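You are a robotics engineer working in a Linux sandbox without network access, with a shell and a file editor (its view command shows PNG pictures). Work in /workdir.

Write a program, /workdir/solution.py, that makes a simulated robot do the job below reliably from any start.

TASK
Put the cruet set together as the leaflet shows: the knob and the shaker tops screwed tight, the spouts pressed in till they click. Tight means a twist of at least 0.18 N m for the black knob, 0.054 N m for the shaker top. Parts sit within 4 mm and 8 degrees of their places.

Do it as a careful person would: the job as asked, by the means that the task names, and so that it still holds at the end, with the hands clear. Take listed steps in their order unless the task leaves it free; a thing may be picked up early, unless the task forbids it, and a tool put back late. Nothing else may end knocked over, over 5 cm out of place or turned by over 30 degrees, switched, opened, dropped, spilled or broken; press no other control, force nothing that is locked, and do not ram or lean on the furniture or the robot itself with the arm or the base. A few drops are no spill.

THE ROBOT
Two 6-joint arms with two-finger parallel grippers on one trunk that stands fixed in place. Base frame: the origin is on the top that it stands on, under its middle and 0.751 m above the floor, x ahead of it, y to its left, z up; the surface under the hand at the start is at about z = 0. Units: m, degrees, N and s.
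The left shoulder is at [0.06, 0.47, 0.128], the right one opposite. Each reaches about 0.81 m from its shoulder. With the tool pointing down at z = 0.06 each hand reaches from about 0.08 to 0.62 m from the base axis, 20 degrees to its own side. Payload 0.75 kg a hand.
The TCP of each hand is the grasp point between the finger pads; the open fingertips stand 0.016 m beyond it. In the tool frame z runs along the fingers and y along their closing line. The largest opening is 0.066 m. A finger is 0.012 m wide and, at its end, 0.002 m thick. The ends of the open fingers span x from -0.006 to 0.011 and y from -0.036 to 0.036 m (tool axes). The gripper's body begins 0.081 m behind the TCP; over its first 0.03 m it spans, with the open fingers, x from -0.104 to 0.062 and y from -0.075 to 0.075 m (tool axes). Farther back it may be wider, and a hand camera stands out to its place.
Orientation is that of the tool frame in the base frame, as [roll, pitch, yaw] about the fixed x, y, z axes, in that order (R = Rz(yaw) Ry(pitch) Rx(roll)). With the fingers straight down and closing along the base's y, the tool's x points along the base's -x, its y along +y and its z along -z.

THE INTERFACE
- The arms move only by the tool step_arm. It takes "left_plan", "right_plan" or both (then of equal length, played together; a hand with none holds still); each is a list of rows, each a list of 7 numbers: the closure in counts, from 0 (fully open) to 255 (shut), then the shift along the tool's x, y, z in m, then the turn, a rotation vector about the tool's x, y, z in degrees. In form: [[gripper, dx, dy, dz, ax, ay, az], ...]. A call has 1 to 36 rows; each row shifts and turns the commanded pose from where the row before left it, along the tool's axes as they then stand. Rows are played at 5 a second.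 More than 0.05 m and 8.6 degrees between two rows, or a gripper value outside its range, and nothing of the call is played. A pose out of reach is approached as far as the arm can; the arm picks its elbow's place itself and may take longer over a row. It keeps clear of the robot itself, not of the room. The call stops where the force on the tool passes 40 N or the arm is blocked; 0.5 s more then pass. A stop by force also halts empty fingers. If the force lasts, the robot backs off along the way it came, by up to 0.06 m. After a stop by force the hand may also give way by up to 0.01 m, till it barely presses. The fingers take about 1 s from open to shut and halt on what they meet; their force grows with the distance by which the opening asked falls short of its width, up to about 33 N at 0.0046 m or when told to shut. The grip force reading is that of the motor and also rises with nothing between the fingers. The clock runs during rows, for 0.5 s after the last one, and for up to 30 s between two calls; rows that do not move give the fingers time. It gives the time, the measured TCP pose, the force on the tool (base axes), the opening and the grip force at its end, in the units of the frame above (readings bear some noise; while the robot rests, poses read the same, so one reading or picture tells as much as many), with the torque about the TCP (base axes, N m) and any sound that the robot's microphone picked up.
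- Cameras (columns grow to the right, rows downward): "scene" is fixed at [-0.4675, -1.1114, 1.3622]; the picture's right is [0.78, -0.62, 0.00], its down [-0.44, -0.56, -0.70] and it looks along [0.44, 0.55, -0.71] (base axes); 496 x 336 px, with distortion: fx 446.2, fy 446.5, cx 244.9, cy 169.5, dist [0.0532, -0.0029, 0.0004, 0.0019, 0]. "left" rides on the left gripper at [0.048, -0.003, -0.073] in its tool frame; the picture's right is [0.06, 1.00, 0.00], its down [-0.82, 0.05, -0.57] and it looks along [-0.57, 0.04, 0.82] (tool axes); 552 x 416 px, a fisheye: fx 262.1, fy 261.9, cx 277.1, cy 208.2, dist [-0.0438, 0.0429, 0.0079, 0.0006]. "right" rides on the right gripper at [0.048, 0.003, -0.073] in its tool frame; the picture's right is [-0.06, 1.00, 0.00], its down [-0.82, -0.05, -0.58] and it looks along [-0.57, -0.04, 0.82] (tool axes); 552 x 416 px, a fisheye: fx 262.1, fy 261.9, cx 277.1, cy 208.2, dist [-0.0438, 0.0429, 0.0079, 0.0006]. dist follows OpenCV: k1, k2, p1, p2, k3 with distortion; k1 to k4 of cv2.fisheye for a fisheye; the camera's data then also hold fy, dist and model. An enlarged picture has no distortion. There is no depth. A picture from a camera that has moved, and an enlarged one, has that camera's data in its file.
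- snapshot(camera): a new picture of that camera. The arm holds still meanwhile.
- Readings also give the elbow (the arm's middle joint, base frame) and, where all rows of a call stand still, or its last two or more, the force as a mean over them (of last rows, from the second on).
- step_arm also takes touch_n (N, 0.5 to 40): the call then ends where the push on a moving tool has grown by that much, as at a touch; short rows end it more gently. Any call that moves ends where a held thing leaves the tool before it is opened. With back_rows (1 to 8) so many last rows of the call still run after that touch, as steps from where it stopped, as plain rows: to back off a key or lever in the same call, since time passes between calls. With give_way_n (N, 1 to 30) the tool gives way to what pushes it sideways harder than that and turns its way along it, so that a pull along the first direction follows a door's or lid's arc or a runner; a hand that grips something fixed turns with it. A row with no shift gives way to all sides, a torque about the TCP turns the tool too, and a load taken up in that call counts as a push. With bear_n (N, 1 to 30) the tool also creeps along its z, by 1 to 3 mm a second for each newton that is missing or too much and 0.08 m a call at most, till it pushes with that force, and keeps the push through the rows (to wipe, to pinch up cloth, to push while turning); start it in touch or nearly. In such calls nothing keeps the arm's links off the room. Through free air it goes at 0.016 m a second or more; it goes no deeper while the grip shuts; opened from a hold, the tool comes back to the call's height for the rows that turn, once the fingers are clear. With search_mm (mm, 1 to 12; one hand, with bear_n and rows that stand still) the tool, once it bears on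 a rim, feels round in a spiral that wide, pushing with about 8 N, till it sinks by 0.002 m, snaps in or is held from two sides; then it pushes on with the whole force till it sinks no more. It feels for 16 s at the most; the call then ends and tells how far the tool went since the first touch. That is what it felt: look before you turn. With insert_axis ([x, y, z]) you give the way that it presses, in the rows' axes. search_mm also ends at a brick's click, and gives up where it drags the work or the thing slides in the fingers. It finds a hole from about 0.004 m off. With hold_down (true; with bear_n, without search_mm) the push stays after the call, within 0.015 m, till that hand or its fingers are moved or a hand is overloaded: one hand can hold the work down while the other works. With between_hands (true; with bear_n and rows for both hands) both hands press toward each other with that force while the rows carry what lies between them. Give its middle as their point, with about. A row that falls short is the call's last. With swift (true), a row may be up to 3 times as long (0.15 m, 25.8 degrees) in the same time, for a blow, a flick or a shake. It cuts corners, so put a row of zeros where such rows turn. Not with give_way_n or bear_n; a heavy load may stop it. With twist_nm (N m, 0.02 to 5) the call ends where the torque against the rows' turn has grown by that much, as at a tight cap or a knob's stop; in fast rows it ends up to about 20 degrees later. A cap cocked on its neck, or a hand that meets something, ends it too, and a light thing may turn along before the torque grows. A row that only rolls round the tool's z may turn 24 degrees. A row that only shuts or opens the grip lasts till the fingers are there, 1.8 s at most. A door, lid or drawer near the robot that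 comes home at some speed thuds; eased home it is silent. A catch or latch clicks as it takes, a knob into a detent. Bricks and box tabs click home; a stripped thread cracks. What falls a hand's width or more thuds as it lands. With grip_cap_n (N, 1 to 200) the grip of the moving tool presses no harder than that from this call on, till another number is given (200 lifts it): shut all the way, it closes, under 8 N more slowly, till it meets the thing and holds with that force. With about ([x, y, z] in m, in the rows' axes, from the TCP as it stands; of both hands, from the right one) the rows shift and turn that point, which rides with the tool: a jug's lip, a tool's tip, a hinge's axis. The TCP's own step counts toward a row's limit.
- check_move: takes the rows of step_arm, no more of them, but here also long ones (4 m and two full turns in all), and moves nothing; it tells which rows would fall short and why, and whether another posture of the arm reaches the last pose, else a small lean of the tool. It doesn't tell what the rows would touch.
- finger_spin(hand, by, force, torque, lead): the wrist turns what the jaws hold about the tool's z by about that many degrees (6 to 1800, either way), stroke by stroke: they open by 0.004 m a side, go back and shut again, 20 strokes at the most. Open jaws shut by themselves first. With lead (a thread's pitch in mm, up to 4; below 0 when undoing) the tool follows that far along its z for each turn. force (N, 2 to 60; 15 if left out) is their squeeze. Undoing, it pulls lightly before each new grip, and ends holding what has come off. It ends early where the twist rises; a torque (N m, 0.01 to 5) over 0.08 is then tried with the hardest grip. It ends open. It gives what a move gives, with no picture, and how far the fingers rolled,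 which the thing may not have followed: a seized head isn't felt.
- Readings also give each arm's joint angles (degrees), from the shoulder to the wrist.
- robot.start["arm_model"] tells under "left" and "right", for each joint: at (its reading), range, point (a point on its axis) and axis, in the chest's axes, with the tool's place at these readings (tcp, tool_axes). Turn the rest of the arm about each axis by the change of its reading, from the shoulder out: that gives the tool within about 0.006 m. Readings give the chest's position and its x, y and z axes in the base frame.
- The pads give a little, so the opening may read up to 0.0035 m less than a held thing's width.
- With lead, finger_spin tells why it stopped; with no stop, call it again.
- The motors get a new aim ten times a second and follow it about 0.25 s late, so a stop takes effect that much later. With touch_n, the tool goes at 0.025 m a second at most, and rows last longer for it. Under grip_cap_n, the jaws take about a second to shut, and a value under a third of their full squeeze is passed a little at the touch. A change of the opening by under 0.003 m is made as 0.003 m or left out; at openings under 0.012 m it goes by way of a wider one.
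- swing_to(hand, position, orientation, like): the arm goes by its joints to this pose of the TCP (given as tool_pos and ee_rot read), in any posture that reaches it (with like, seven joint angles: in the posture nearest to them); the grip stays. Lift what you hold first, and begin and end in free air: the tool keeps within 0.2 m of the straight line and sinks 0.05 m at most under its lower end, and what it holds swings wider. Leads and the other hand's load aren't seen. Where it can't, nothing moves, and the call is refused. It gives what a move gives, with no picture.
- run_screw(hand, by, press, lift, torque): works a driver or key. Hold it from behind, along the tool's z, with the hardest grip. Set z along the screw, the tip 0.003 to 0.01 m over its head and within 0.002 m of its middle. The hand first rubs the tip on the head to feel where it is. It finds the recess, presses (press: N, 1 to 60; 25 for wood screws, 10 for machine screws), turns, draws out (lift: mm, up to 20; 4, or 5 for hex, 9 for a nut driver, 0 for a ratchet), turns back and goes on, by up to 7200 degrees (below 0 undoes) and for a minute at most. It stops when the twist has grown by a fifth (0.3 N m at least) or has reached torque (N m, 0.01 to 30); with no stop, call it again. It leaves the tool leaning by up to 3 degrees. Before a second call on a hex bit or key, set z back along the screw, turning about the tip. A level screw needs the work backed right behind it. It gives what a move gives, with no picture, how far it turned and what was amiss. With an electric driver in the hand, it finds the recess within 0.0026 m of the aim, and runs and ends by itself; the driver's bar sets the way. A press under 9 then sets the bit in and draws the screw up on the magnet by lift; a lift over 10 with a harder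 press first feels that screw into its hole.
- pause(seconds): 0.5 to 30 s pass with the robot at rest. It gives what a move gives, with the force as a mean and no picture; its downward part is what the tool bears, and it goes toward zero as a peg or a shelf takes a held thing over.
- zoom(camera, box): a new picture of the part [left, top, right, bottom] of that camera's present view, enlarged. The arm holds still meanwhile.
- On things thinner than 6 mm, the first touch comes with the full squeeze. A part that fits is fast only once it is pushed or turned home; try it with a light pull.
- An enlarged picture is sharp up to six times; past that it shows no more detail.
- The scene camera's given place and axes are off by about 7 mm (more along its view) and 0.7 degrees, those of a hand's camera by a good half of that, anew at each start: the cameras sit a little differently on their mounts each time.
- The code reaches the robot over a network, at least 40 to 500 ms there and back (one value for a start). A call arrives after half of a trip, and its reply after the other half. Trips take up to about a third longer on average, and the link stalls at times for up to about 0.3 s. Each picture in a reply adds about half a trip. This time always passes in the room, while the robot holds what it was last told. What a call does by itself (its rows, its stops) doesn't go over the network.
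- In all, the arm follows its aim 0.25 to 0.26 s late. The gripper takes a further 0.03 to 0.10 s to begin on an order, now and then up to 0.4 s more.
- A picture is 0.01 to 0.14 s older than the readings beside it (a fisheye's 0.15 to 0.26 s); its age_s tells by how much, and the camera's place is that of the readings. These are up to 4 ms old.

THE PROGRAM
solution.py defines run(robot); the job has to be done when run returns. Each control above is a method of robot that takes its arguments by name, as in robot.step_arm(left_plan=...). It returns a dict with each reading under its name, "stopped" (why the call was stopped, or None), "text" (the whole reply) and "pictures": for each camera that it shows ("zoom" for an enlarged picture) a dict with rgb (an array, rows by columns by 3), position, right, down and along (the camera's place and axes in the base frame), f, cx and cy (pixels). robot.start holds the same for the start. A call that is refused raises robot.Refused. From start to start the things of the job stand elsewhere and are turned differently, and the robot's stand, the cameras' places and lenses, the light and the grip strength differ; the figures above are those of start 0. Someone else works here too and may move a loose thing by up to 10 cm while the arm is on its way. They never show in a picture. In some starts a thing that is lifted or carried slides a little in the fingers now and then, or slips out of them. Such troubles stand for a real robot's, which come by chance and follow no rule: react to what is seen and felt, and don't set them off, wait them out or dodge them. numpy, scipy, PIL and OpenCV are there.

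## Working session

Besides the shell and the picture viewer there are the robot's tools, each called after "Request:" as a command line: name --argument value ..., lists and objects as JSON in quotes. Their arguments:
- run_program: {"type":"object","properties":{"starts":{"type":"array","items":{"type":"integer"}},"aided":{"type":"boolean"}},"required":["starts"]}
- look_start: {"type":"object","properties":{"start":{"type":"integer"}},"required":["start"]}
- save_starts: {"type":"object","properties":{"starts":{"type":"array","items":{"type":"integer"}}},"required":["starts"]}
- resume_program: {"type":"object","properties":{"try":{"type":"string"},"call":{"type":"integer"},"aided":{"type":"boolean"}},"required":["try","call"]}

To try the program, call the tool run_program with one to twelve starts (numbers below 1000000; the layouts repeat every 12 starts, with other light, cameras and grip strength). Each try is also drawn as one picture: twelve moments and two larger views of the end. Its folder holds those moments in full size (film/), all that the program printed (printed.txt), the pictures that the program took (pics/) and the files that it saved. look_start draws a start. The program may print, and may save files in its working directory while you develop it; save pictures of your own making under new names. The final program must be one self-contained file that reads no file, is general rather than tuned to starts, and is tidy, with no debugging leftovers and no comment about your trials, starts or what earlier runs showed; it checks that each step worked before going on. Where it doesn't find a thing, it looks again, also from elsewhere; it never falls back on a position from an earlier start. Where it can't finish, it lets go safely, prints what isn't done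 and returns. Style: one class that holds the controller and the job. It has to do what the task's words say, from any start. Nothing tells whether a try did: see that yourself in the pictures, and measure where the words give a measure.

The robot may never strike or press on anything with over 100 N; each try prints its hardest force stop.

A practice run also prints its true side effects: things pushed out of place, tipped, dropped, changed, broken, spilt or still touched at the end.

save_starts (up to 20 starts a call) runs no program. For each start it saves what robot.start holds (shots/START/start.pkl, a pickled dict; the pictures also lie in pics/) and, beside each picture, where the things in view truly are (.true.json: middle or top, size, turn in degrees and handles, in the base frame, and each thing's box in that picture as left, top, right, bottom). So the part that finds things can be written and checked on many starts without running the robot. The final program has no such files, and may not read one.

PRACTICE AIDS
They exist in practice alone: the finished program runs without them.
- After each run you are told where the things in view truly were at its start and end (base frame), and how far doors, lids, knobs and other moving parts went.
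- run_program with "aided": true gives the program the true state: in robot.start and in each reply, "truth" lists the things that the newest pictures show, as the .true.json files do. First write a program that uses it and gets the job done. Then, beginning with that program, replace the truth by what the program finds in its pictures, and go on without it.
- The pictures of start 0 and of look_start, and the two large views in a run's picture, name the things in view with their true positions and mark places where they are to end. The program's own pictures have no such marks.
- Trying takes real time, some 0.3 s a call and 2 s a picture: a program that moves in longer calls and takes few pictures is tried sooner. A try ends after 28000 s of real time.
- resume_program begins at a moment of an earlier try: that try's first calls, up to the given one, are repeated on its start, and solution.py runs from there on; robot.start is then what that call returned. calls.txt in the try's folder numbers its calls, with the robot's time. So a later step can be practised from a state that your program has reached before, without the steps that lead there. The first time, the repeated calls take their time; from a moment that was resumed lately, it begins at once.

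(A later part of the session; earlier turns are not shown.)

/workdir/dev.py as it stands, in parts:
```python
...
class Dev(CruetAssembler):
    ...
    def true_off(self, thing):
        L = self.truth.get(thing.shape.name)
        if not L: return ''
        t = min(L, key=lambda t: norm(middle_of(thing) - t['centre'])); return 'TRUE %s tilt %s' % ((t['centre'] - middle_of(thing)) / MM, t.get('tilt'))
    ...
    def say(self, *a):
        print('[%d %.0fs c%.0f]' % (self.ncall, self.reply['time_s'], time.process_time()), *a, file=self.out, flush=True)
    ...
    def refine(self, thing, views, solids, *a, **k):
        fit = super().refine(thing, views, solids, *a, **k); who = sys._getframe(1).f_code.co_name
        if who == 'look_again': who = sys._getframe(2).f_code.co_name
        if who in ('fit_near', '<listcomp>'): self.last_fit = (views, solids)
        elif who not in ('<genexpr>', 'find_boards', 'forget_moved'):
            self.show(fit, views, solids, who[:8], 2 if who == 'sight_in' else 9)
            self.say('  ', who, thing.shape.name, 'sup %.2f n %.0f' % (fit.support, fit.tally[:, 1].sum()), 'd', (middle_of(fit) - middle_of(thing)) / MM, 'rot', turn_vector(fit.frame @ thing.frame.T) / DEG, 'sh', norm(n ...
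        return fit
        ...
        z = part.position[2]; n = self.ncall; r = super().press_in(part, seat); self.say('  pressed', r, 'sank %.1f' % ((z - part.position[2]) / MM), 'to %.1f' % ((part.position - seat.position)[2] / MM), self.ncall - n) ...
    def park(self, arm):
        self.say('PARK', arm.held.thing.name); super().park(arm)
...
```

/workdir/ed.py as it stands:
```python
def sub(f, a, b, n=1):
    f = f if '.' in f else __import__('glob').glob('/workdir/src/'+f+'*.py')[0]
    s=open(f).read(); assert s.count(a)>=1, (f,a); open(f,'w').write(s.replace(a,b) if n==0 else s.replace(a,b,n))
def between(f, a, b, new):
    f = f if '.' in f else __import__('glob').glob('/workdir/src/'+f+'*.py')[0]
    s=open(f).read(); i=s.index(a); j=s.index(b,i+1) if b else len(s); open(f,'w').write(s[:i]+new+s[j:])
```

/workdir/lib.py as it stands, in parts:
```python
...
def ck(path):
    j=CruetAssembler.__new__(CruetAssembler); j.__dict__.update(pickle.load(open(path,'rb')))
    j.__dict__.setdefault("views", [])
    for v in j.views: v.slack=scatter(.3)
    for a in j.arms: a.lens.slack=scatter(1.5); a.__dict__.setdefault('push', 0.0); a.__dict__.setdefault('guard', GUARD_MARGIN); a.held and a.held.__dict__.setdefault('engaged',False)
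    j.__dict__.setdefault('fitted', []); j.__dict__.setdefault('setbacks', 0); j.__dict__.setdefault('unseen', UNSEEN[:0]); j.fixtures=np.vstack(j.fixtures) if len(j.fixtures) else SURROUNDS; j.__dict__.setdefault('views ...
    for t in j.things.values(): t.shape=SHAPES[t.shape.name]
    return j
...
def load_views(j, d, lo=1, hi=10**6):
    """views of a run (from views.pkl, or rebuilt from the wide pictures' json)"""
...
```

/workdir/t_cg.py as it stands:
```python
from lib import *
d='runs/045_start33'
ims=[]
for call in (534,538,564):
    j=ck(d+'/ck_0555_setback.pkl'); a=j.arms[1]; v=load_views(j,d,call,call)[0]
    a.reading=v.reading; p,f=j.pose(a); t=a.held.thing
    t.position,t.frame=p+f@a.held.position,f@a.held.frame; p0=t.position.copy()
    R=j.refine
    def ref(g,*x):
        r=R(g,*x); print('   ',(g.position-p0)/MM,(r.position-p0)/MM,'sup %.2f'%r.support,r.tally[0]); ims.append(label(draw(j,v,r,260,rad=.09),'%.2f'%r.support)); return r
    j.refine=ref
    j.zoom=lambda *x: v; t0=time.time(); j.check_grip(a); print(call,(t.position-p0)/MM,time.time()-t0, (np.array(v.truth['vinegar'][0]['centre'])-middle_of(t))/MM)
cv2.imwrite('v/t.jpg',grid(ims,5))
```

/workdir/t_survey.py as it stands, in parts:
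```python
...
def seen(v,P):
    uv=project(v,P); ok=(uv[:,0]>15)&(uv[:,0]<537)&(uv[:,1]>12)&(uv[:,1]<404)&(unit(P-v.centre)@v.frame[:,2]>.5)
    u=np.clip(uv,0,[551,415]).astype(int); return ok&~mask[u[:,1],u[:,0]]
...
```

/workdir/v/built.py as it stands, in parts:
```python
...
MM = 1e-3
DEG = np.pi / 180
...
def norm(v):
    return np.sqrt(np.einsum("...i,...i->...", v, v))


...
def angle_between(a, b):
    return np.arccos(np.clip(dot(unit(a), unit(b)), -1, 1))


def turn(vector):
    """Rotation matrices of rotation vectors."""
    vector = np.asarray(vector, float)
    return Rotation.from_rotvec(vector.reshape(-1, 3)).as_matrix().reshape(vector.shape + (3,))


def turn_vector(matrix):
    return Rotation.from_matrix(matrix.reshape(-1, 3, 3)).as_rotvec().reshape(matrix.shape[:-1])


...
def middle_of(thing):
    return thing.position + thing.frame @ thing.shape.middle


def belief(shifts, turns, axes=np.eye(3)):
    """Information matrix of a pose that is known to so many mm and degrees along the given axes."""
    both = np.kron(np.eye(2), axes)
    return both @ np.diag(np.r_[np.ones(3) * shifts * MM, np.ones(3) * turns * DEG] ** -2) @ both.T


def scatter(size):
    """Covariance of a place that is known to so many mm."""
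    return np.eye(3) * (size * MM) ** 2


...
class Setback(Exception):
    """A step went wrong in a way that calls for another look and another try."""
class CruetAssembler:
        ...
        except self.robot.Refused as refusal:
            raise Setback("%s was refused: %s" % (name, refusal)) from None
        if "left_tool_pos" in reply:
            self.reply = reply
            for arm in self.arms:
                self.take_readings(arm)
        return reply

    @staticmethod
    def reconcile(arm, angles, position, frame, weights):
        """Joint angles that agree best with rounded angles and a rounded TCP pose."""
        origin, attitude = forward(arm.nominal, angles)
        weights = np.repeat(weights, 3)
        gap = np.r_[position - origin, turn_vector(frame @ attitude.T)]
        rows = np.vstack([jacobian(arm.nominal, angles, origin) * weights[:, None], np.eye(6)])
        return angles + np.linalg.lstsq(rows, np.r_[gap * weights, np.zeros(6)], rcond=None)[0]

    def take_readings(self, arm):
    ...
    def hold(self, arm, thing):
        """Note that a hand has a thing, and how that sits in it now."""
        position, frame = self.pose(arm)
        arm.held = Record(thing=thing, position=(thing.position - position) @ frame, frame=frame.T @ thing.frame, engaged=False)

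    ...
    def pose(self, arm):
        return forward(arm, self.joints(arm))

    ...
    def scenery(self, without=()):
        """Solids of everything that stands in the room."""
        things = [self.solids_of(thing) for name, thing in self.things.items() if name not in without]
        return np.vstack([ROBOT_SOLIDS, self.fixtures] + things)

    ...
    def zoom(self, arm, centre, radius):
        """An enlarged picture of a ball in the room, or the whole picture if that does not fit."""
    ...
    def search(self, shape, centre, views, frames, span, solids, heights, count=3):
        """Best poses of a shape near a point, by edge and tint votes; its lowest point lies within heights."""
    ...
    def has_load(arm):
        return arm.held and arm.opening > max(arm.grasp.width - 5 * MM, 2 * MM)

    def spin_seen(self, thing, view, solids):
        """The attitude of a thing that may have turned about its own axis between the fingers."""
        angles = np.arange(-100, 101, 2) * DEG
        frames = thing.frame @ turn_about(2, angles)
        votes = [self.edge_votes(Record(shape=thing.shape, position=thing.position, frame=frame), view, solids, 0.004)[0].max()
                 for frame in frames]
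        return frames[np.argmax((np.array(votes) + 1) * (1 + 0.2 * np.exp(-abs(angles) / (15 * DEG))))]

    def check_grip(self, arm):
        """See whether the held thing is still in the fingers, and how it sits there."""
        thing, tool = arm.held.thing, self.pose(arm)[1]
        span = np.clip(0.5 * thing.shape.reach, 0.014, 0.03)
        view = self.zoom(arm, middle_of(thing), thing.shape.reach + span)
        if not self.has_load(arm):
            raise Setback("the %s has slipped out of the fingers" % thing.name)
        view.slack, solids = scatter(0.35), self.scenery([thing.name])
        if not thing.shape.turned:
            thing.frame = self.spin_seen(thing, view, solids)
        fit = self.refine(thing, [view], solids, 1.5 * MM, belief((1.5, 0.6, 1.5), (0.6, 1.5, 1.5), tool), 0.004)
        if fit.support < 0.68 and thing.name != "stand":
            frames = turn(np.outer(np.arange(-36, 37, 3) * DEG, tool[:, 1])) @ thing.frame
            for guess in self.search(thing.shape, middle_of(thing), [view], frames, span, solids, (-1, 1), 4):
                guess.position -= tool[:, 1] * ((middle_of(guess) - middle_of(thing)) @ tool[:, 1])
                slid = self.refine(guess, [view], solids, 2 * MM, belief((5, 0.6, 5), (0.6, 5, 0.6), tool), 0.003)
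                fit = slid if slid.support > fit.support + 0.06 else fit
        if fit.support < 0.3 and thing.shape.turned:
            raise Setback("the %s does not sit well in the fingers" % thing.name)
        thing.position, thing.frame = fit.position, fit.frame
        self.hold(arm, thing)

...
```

View /workdir/v/t.jpg

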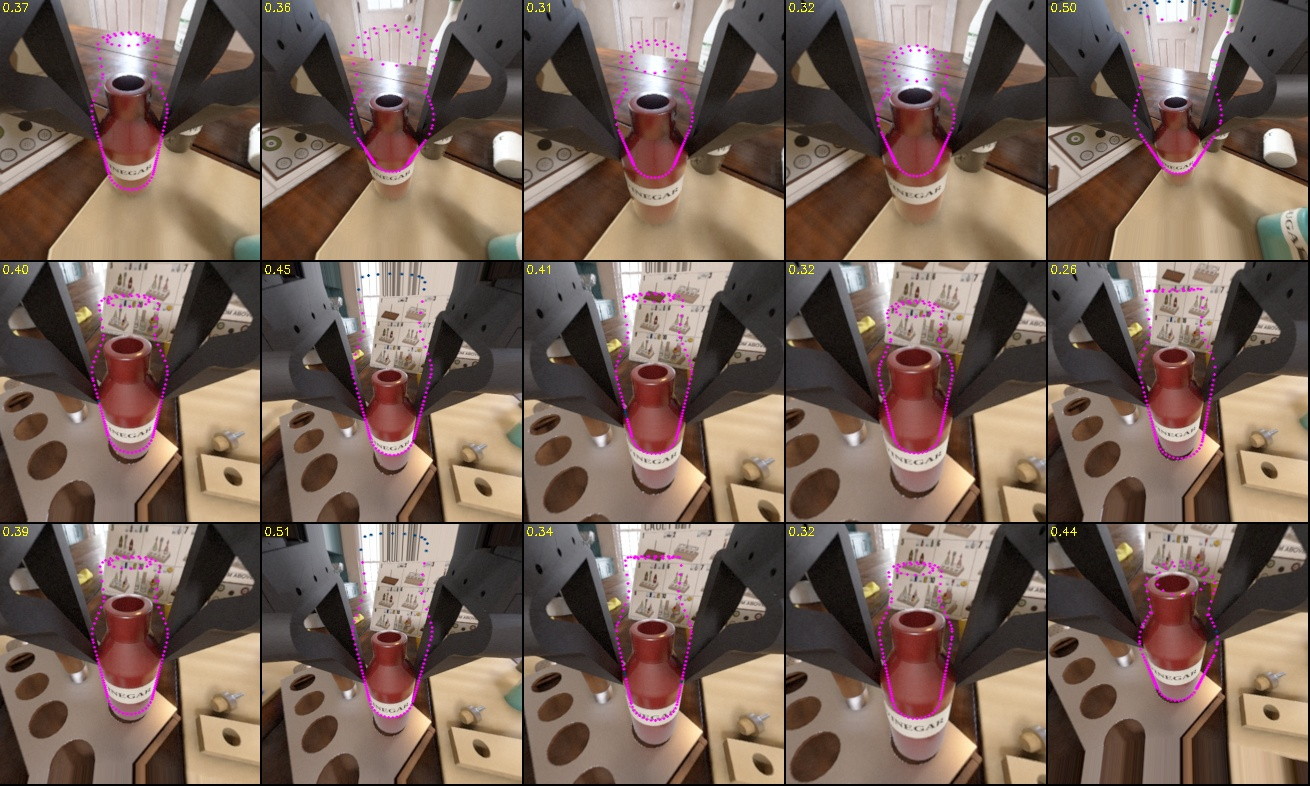

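```bash
cd /workdir && python3 - <<'E'
from ed import *
between('f_h','    def check_grip(self, arm):','    @staticmethod\n    def tool_for','''    def slid_fits(self, thing, view, solids, tool):
        """Fits of a held thing at the poses to which it may have slid or swivelled between the pads."""
        frames, middle = turn(np.outer(np.arange(-36, 37, 3) * DEG, tool[:, 1])) @ thing.frame, middle_of(thing)
        for along in np.linspace(-1, 1, 7) * min(0.6 * thing.shape.reach, 0.027):
            for guess in self.search(thing.shape, middle + along * thing.frame[:, 2], [view], frames, 0.01, solids, (-1, 1), 2):
                guess.position -= tool[:, 1] * ((middle_of(guess) - middle) @ tool[:, 1])
                yield self.refine(guess, [view], solids, 2 * MM, belief((5, 0.6, 5), (0.6, 5, 0.6), tool), 0.003)

    def check_grip(self, arm):
        """See whether the held thing is still in the fingers, and how it sits there."""
        thing, tool = arm.held.thing, self.pose(arm)[1]
        view = self.zoom(arm, middle_of(thing), thing.shape.reach + 0.016)
        if not self.has_load(arm):
            raise Setback("the %s has slipped out of the fingers" % thing.name)
        view.slack, solids = scatter(0.35), self.scenery([thing.name])
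        if not thing.shape.turned:
            thing.frame = self.spin_seen(thing, view, solids)
        fit = self.refine(thing, [view], solids, 1.5 * MM, belief((1.5, 0.6, 1.5), (0.6, 1.5, 1.5), tool), 0.004)
        if fit.support < (0.7 if thing.shape.turned else 0.55):
            slid = max(self.slid_fits(thing, view, solids, tool), key=lambda slid: slid.tally[0] @ [1, -0.45, 0])
            fit = slid if slid.support > max(fit.support + 0.06, 0.55) else fit
        if fit.support < 0.3 and thing.shape.turned:
            raise Setback("the %s does not sit well in the fingers" % thing.name)
        thing.position, thing.frame = fit.position, fit.frame
        self.hold(arm, thing)

''')
sub('dev.py',"if who in ('fit_near', '<listcomp>'): self.last_fit = (views, solids)","if who in ('fit_near', '<listcomp>'): self.last_fit = (views, solids)\n        elif who == 'slid_fits': pass")
sub('dev.py',"    def park(self, arm):","""    def check_grip(self, arm):
        t = arm.held.thing; p, f = middle_of(t), t.frame; super().check_grip(arm)
        if norm(middle_of(t) - p) > .003 or norm(turn_vector(t.frame @ f.T)) > 3 * DEG: self.say('  SLID', t.name, (middle_of(t) - p) / MM, turn_vector(t.frame @ f.T) / DEG, self.true_off(t))
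    def park(self, arm):""")
E
python3 t_cg.py | grep -v "^  "
cat > t_cg2.py <<'E'
from lib import *
import re,collections
rng=np.random.default_rng(1); res=collections.defaultdict(list)
for d in sys.argv[1:]:
    cks=sorted(glob.glob(d+'/ck_*')); seen=set()
    for l in open(d+'/out.txt'):
        m=re.match(r'\[(\d+) .*check_grip (\w+) sup (\S+)',l)
        if not m or m[1] in seen: continue
        seen.add(m[1]); call,kind=int(m[1]),m[2]
        if float(m[3])<0.6 or kind in('stand',): continue
        j=ck([k for k in cks if int(k.split('ck_')[1][:4])<call][-1]); v=load_views(j,d,call,call)[0]; a=v.arm; a.reading=v.reading; p,tool=j.pose(a)
        T=[t for t in v.truth.get(kind,[]) if norm(p-t['centre'])<0.07 and t.get('tilt',9)<3]
        if not T: continue
        name=min((k for k,t in j.things.items() if t.shape.name==kind and k not in j.fitted),key=lambda k:k); t=j.things[name]
        t.frame=np.eye(3); t.position=np.array(T[-1]['centre'])-t.shape.middle; t.position-=tool[:,1]*((t.position-p)@tool[:,1]); v.slack=scatter(.35); solids=j.scenery([name])
        ref=j.refine(t,[v],solids,.003,belief((5,.6,5),(0.6,1,.6),tool),0.008)
        if ref.support<0.6: continue
        for k in range(2):
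            sw=turn(tool[:,1]*rng.uniform(-20,20)*DEG*(k==1)); size=min(.022,.5*t.shape.reach)
            t.frame=sw@ref.frame; t.position=p+sw@(ref.position+ref.frame[:,2]*rng.uniform(-.5,1)*size+np.cross(ref.frame[:,2],tool[:,1])*rng.uniform(-.005,.005)-p)
            a.opening=[o for b,r,o in v.postures if b is a][0]; a.grasp=Record(width=a.opening); j.hold(a,t); j.zoom=lambda *x:v
            try: j.check_grip(a); e='%.0f/%.0f'%(norm(middle_of(t)-middle_of(ref))/MM,angle_between(t.frame[:,2],ref.frame[:,2])/DEG)
            except Setback: e='X'
            res[kind].append(e)
for k,v in res.items(): print(k,*v)
E
(python3 t_cg2.py runs/045_start{34,35} > v/a.txt 2>&1 & python3 t_cg2.py runs/045_start{36,26} > v/b.txt 2>&1; wait); cat v/a.txt v/b.txt | sort
```

```text
534 [ 0.6  -0.08 -0.48] 0.628251314163208 [ -1.52  -0.7  -19.67]
538 [  0.72  -0.03 -20.72] 0.6624407768249512 [-2.   -0.89  2.16]
564 [ -0.58  -0.21 -17.38] 0.6805458068847656 [ 0.08 -0.35 -0.54]
collar 1/0 2/9 1/0 0/1 0/0 2/3 2/0 0/2
collar 1/0 2/9 1/0 0/1 2/0 1/5 1/0 0/0
dipper 5/16 11/4 1/0 0/1 4/4 6/18
dipper 7/19 6/6
knob 0/0 0/0 0/0 1/0 0/0 0/1 0/0 0/0
knob 0/0 0/1 0/0 1/0 0/0 0/1 1/0 0/0
lid 0/1 0/1 0/0 2/1 1/0 0/0
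lid 0/2 0/0 0/0 1/1 0/0 0/2
liner 0/0 0/0 1/0 0/0 2/0 0/0 0/0 0/0
liner 0/0 1/0 1/0 0/0 2/4 4/9
oil 0/0 0/0 0/1 0/0 0/1 0/0 1/2 2/4
oil 1/1 1/1 0/0 0/0 0/0 0/1 1/1 0/0
pepper 1/0 0/0 1/2 0/0 0/0 0/0 1/1 1/2
pepper 1/0 0/1 0/1 6/8 9/1 5/6 0/1 0/1 0/0 0/0
pot 0/0 0/0 1/2 1/1
pot 1/0 1/3 1/0 3/6 1/0 0/0
rack 25/1 3/17 0/0 0/0 0/0 20/15 10/1 0/0 25/1 0/0
rack 27/0 20/17 0/0 0/0 0/0 9/14
salt 1/2 0/0 0/0 1/2 0/0 2/4 0/0 0/0
salt 2/1 0/0 1/1 0/0 1/0 1/2
spout 0/0 0/1 2/2 2/2 0/1 0/2
spout 1/1 0/0 0/0 0/0 3/0 2/0 0/1 0/1
stem 0/0 0/0 0/0 0/0 0/0 0/0 0/0 0/0
stem 0/0 0/0 1/0 0/0 0/0 1/0 0/0 0/0
sugar 0/0 0/1 2/0 0/1 0/0 0/0
sugar 0/1 0/0 1/0 0/1 0/0 0/0 2/7 0/0
vinegar 0/0 0/0 0/0 0/0 0/0 0/0 0/0 0/0
vinegar 0/0 0/0 36/0 1/8
```

```bash
cd /workdir && wc -l src/*.py && wc -c src/*.py && cat mk.sh xf.py && ls runs | tail -20
```

```text
   196 src/a_head.py
   120 src/a_world.py
   336 src/a_x_shapes.py
   433 src/b_motion.py
   144 src/c_calib.py
   247 src/c_vision.py
   236 src/c_where.py
    74 src/d_survey.py
    98 src/e_grasp.py
   439 src/f_handle.py
   101 src/g_screw.py
   177 src/h_job.py
     4 src/z_run.py
  2605 total
  8149 src/a_head.py
  6282 src/a_world.py
 20229 src/a_x_shapes.py
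 23101 src/b_motion.py
  8366 src/c_calib.py
 15820 src/c_vision.py
 15695 src/c_where.py
  4250 src/d_survey.py
  6910 src/e_grasp.py
 25423 src/f_handle.py
  5533 src/g_screw.py
  8651 src/h_job.py
    55 src/z_run.py
148464 total
#!/bin/bash
# mk.sh [experiment.py] [checkpoint]
cd /workdir; cat src/[a-y]*.py dev.py $1 > solution.py
if [ -n "$2" ]; then realpath $2 > resume.txt; else rm -f resume.txt; fi
python3 -m py_compile solution.py
run = harness(Dev.assemble)
042_start17
042_start18
043_start19
043_start20
043_start21
043_start22
043_start23
043_start24
044_start20
044_start21
044_start22
044_start23
044_start24
044_start25
045_start26
045_start33
045_start34
045_start35
045_start36
045_start37
```

```bash
cd /workdir && cat src/h_job.py src/z_run.py
```

```text
    # ------------------------------------------------------------------ the job

    def work_place(self, stand):
        """The roomiest pose near the work place for the stand, and the loose things that are in the way there."""
        poses = [Record(shape=stand.shape, position=WORK_PLACE + np.array([x, y, 0]) * MM, frame=np.eye(3))
                 for x, y in itertools.product(range(-10, 21, 10), range(-30, 31, 6))]
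        around = self.scenery(["stand"])[1:]
        best = min(poses, key=lambda pose: max(self.overlap(pose, around), -0.012) + 0.1 * norm(pose.position - WORK_PLACE))
        solids = placed_solids(stand.shape.solids, best.position, best.frame)
        return best, [thing for thing in self.loose_things(stand) if self.overlap(thing, solids) > -0.006]

    def empty_hands(self, apart_from=None):
        for arm in self.arms:
            if arm.held and arm.held.thing is not apart_from:
                self.park(arm)
                self.withdraw(arm)

    def place_stand(self):
        """Bring the stand to the work place, with its front toward the robot."""
        stand = self.things.get("stand")
        self.empty_hands(stand)
        if not self.holder_of(stand):
            stand = self.locate("stand")
            if self.at_work_place(stand):
                return
        goal, in_the_way = self.work_place(stand)
        if not self.holder_of(stand):
            self.set_aside(in_the_way)
            self.set_aside(self.in_the_way(stand))
        arm = self.fetch(stand, goal, 0.02)
        self.set_down(arm, goal.position, goal.frame)
        if not self.at_work_place(self.locate("stand"), 1.5):
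            raise Setback("the stand is not at the work place")

    @staticmethod
    def at_work_place(stand, slack=1):
        return np.all(abs(stand.position - WORK_PLACE) < slack * np.array([0.025, 0.035, 0.01])) and stand.frame[0, 0] > np.cos(slack * 8 * DEG)

    def misfit(self, name, pose):
        """How high a part stands over its seat, or infinity if it is not upright in it."""
        seat = self.seat_of(name)
        offset = (pose.position - seat.position) @ seat.frame
        upright = angle_between(pose.frame[:, 2], seat.frame[:, 2]) < 8 * DEG and norm(offset[:2]) < 0.004
        return offset[2] if upright else np.inf

    def is_started(self, part):
        """Whether a part is so far in its seat that it would take its carrier along if it were lifted."""
        return part.shape.name in STARTED and STEPS[part.name].carrier in ("stand", *self.fitted) \
            and self.misfit(part.name, part) < STARTED[part.shape.name]

    def see_in_seat(self, part):
        """Measure from the side how high a part stands over its seat; infinity if it is not seen upright in it."""
        name, seat, views = part.name, self.seat_of(part.name), []
        camera = max(self.arms, key=lambda arm: norm(self.pose(arm)[0] - seat.position))
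        guess = Record(shape=part.shape, position=seat.position, frame=seat.frame)
        top, mouth = seat.position + part.shape.height * UP, seat.position + min(seat.depth, part.shape.height) * UP
        points, solids = np.linspace(mouth + 0.002 * UP, top + 0.002 * UP, 6), self.scenery([name, seat.carrier.name, "stand"])
        for look in range(3):
            if look and not self.go_and_see(camera, points, self.from_a_new_side(views, top, 0.3), solids, 0.2):
                break
            if self.unblocked(self.preview(camera, self.joints(camera)), points, solids).mean() > 0.8:
                pictures = [self.zoom(camera, (mouth + top) / 2, max(norm(top - mouth) / 2 + 0.015, part.shape.reach, 0.036))]
                views += self.register(pictures, self.things["collar"] if name == "knob" else seat.carrier)
            if views:
                fit = self.refine(guess, views, self.scenery([name]), 1.2 * MM, belief((1, 1, 8), 2), 0.012)
                height = self.misfit(name, fit)
                if fit.support > 0.45 and (height < SEATED or len(views) > 1):
                    if height < np.inf:
                        part.position, part.frame = seat.position + height * seat.frame[:, 2], seat.frame
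                    return height
        return np.inf

    def fit_part(self, name):
        """Put a part in its place, unless it is there already, and make it fast."""
        part, kind = self.things.get(name), shape_of(name).name
        height, free_turn, tolerance = np.inf, 0.0, SEATED
        self.empty_hands(part)
        self.locate_set()
        seat = self.seat_of(name)
        if part and not self.holder_of(part) and self.misfit(name, part) < 0.012:
            height = self.see_in_seat(part)
        if not self.holder_of(part) and height == np.inf:
            part = self.locate(name)
            height = self.misfit(name, part)
            if height == np.inf and self.set_aside(self.in_the_way(part)):
                part = self.locate(name)
        askew = kind in THREADS and self.setbacks > 2 and height > THREADS[kind].start - 1.5 * MM
        if height > STARTED.get(kind, SEATED) or askew:
            arm = self.fetch(part, seat, seat.depth + HOVER)
            seat = self.line_up(arm, name)
            if kind in THREADS:
                free_turn = THREADS[kind].free_turn - self.start_thread(arm, seat)
            elif kind in STARTED:
                self.feed(arm, seat, STARTED[kind] - 2 * MM, seat.depth - 1.2 * MM)
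            else:
                self.feed(arm, seat, 0)
        if kind in THREADS:
            self.screw_tight(part, free_turn)
        elif kind in STARTED and not self.press_in(part, seat) and kind == "spout":
            tolerance = 1.3 * MM
        if arm := self.holder_of(part):
            self.release(arm)
        if self.see_in_seat(part) > tolerance:
            raise Setback("the %s does not sit in its place" % name)
        seat = self.seat_of(name)
        part.position, part.frame = seat.position, seat.frame
        self.fitted.append(name)

    def back_off(self, arm):
        """Draw an empty hand back along its fingers, if that gains room."""
        position, frame = self.pose(arm)
        path = self.straight_path(arm, position - 0.05 * frame[:, 2], frame, 0.008)
        gaps = self.clearance(arm, np.vstack([self.joints(arm), path]), self.moving_balls(arm), self.obstacles(arm))
        if gaps[-1] > gaps[0] + MM and gaps.min() > min(gaps[0], 0) - 2 * MM:
            self.follow(arm, path, free=False)

    def recover(self):
        """After a setback: let go of what is not held well, and bring both hands up into free air."""
        self.call("pause", seconds=1)
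        for arm in self.arms:
            if arm.closure == 255 and not self.has_load(arm):
                if arm.held:
                    arm.held.thing.position[2] = 0.01
                arm.held = None
                self.set_opening(arm, max(arm.opening + 2 * RELEASE_PLAY, arm.grasp.width))
        if all(arm.held for arm in self.arms):
            self.release(self.arms[0], STANDOFF)
        for arm in sorted(self.arms, key=lambda arm: bool(arm.held)):
            try:
                if arm.held and (arm.held.engaged or self.is_started(arm.held.thing)):
                    self.release(arm)
                elif arm.held:
                    self.lift_out(arm, 0)
                else:
                    self.back_off(arm)
                self.withdraw(arm)
            except Setback:
                continue

    def persist(self, task, *arguments):
        """Do a step, and try again from what is seen then if it goes wrong."""
        for attempt in range(ATTEMPTS):
            self.setbacks = attempt
            try:
                if attempt:
                    self.recover()
                return task(*arguments)
            except Setback as setback:
                self.report(setback)
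        raise Setback("too many setbacks")

    @staticmethod
    def report(setback):
        print("Setback:", setback)

    def clear_hands(self):
        self.recover()
        self.empty_hands()
        for arm in self.arms:
            self.rest(arm)

    def to_do(self):
        return [name for name in STEPS if name not in self.fitted]

    def assemble(self):
        try:
            self.persist(self.survey)
            self.persist(self.place_stand)
            for name in self.to_do():
                self.persist(self.fit_part, name)
        except Setback as setback:
            print("Giving up (%s). Not in place: %s." % (setback, ", ".join(self.to_do())))
        try:
            self.persist(self.clear_hands)
        except Setback:
            print("The hands could not be brought clear.")


def run(robot):
    CruetAssembler(robot).assemble()
```

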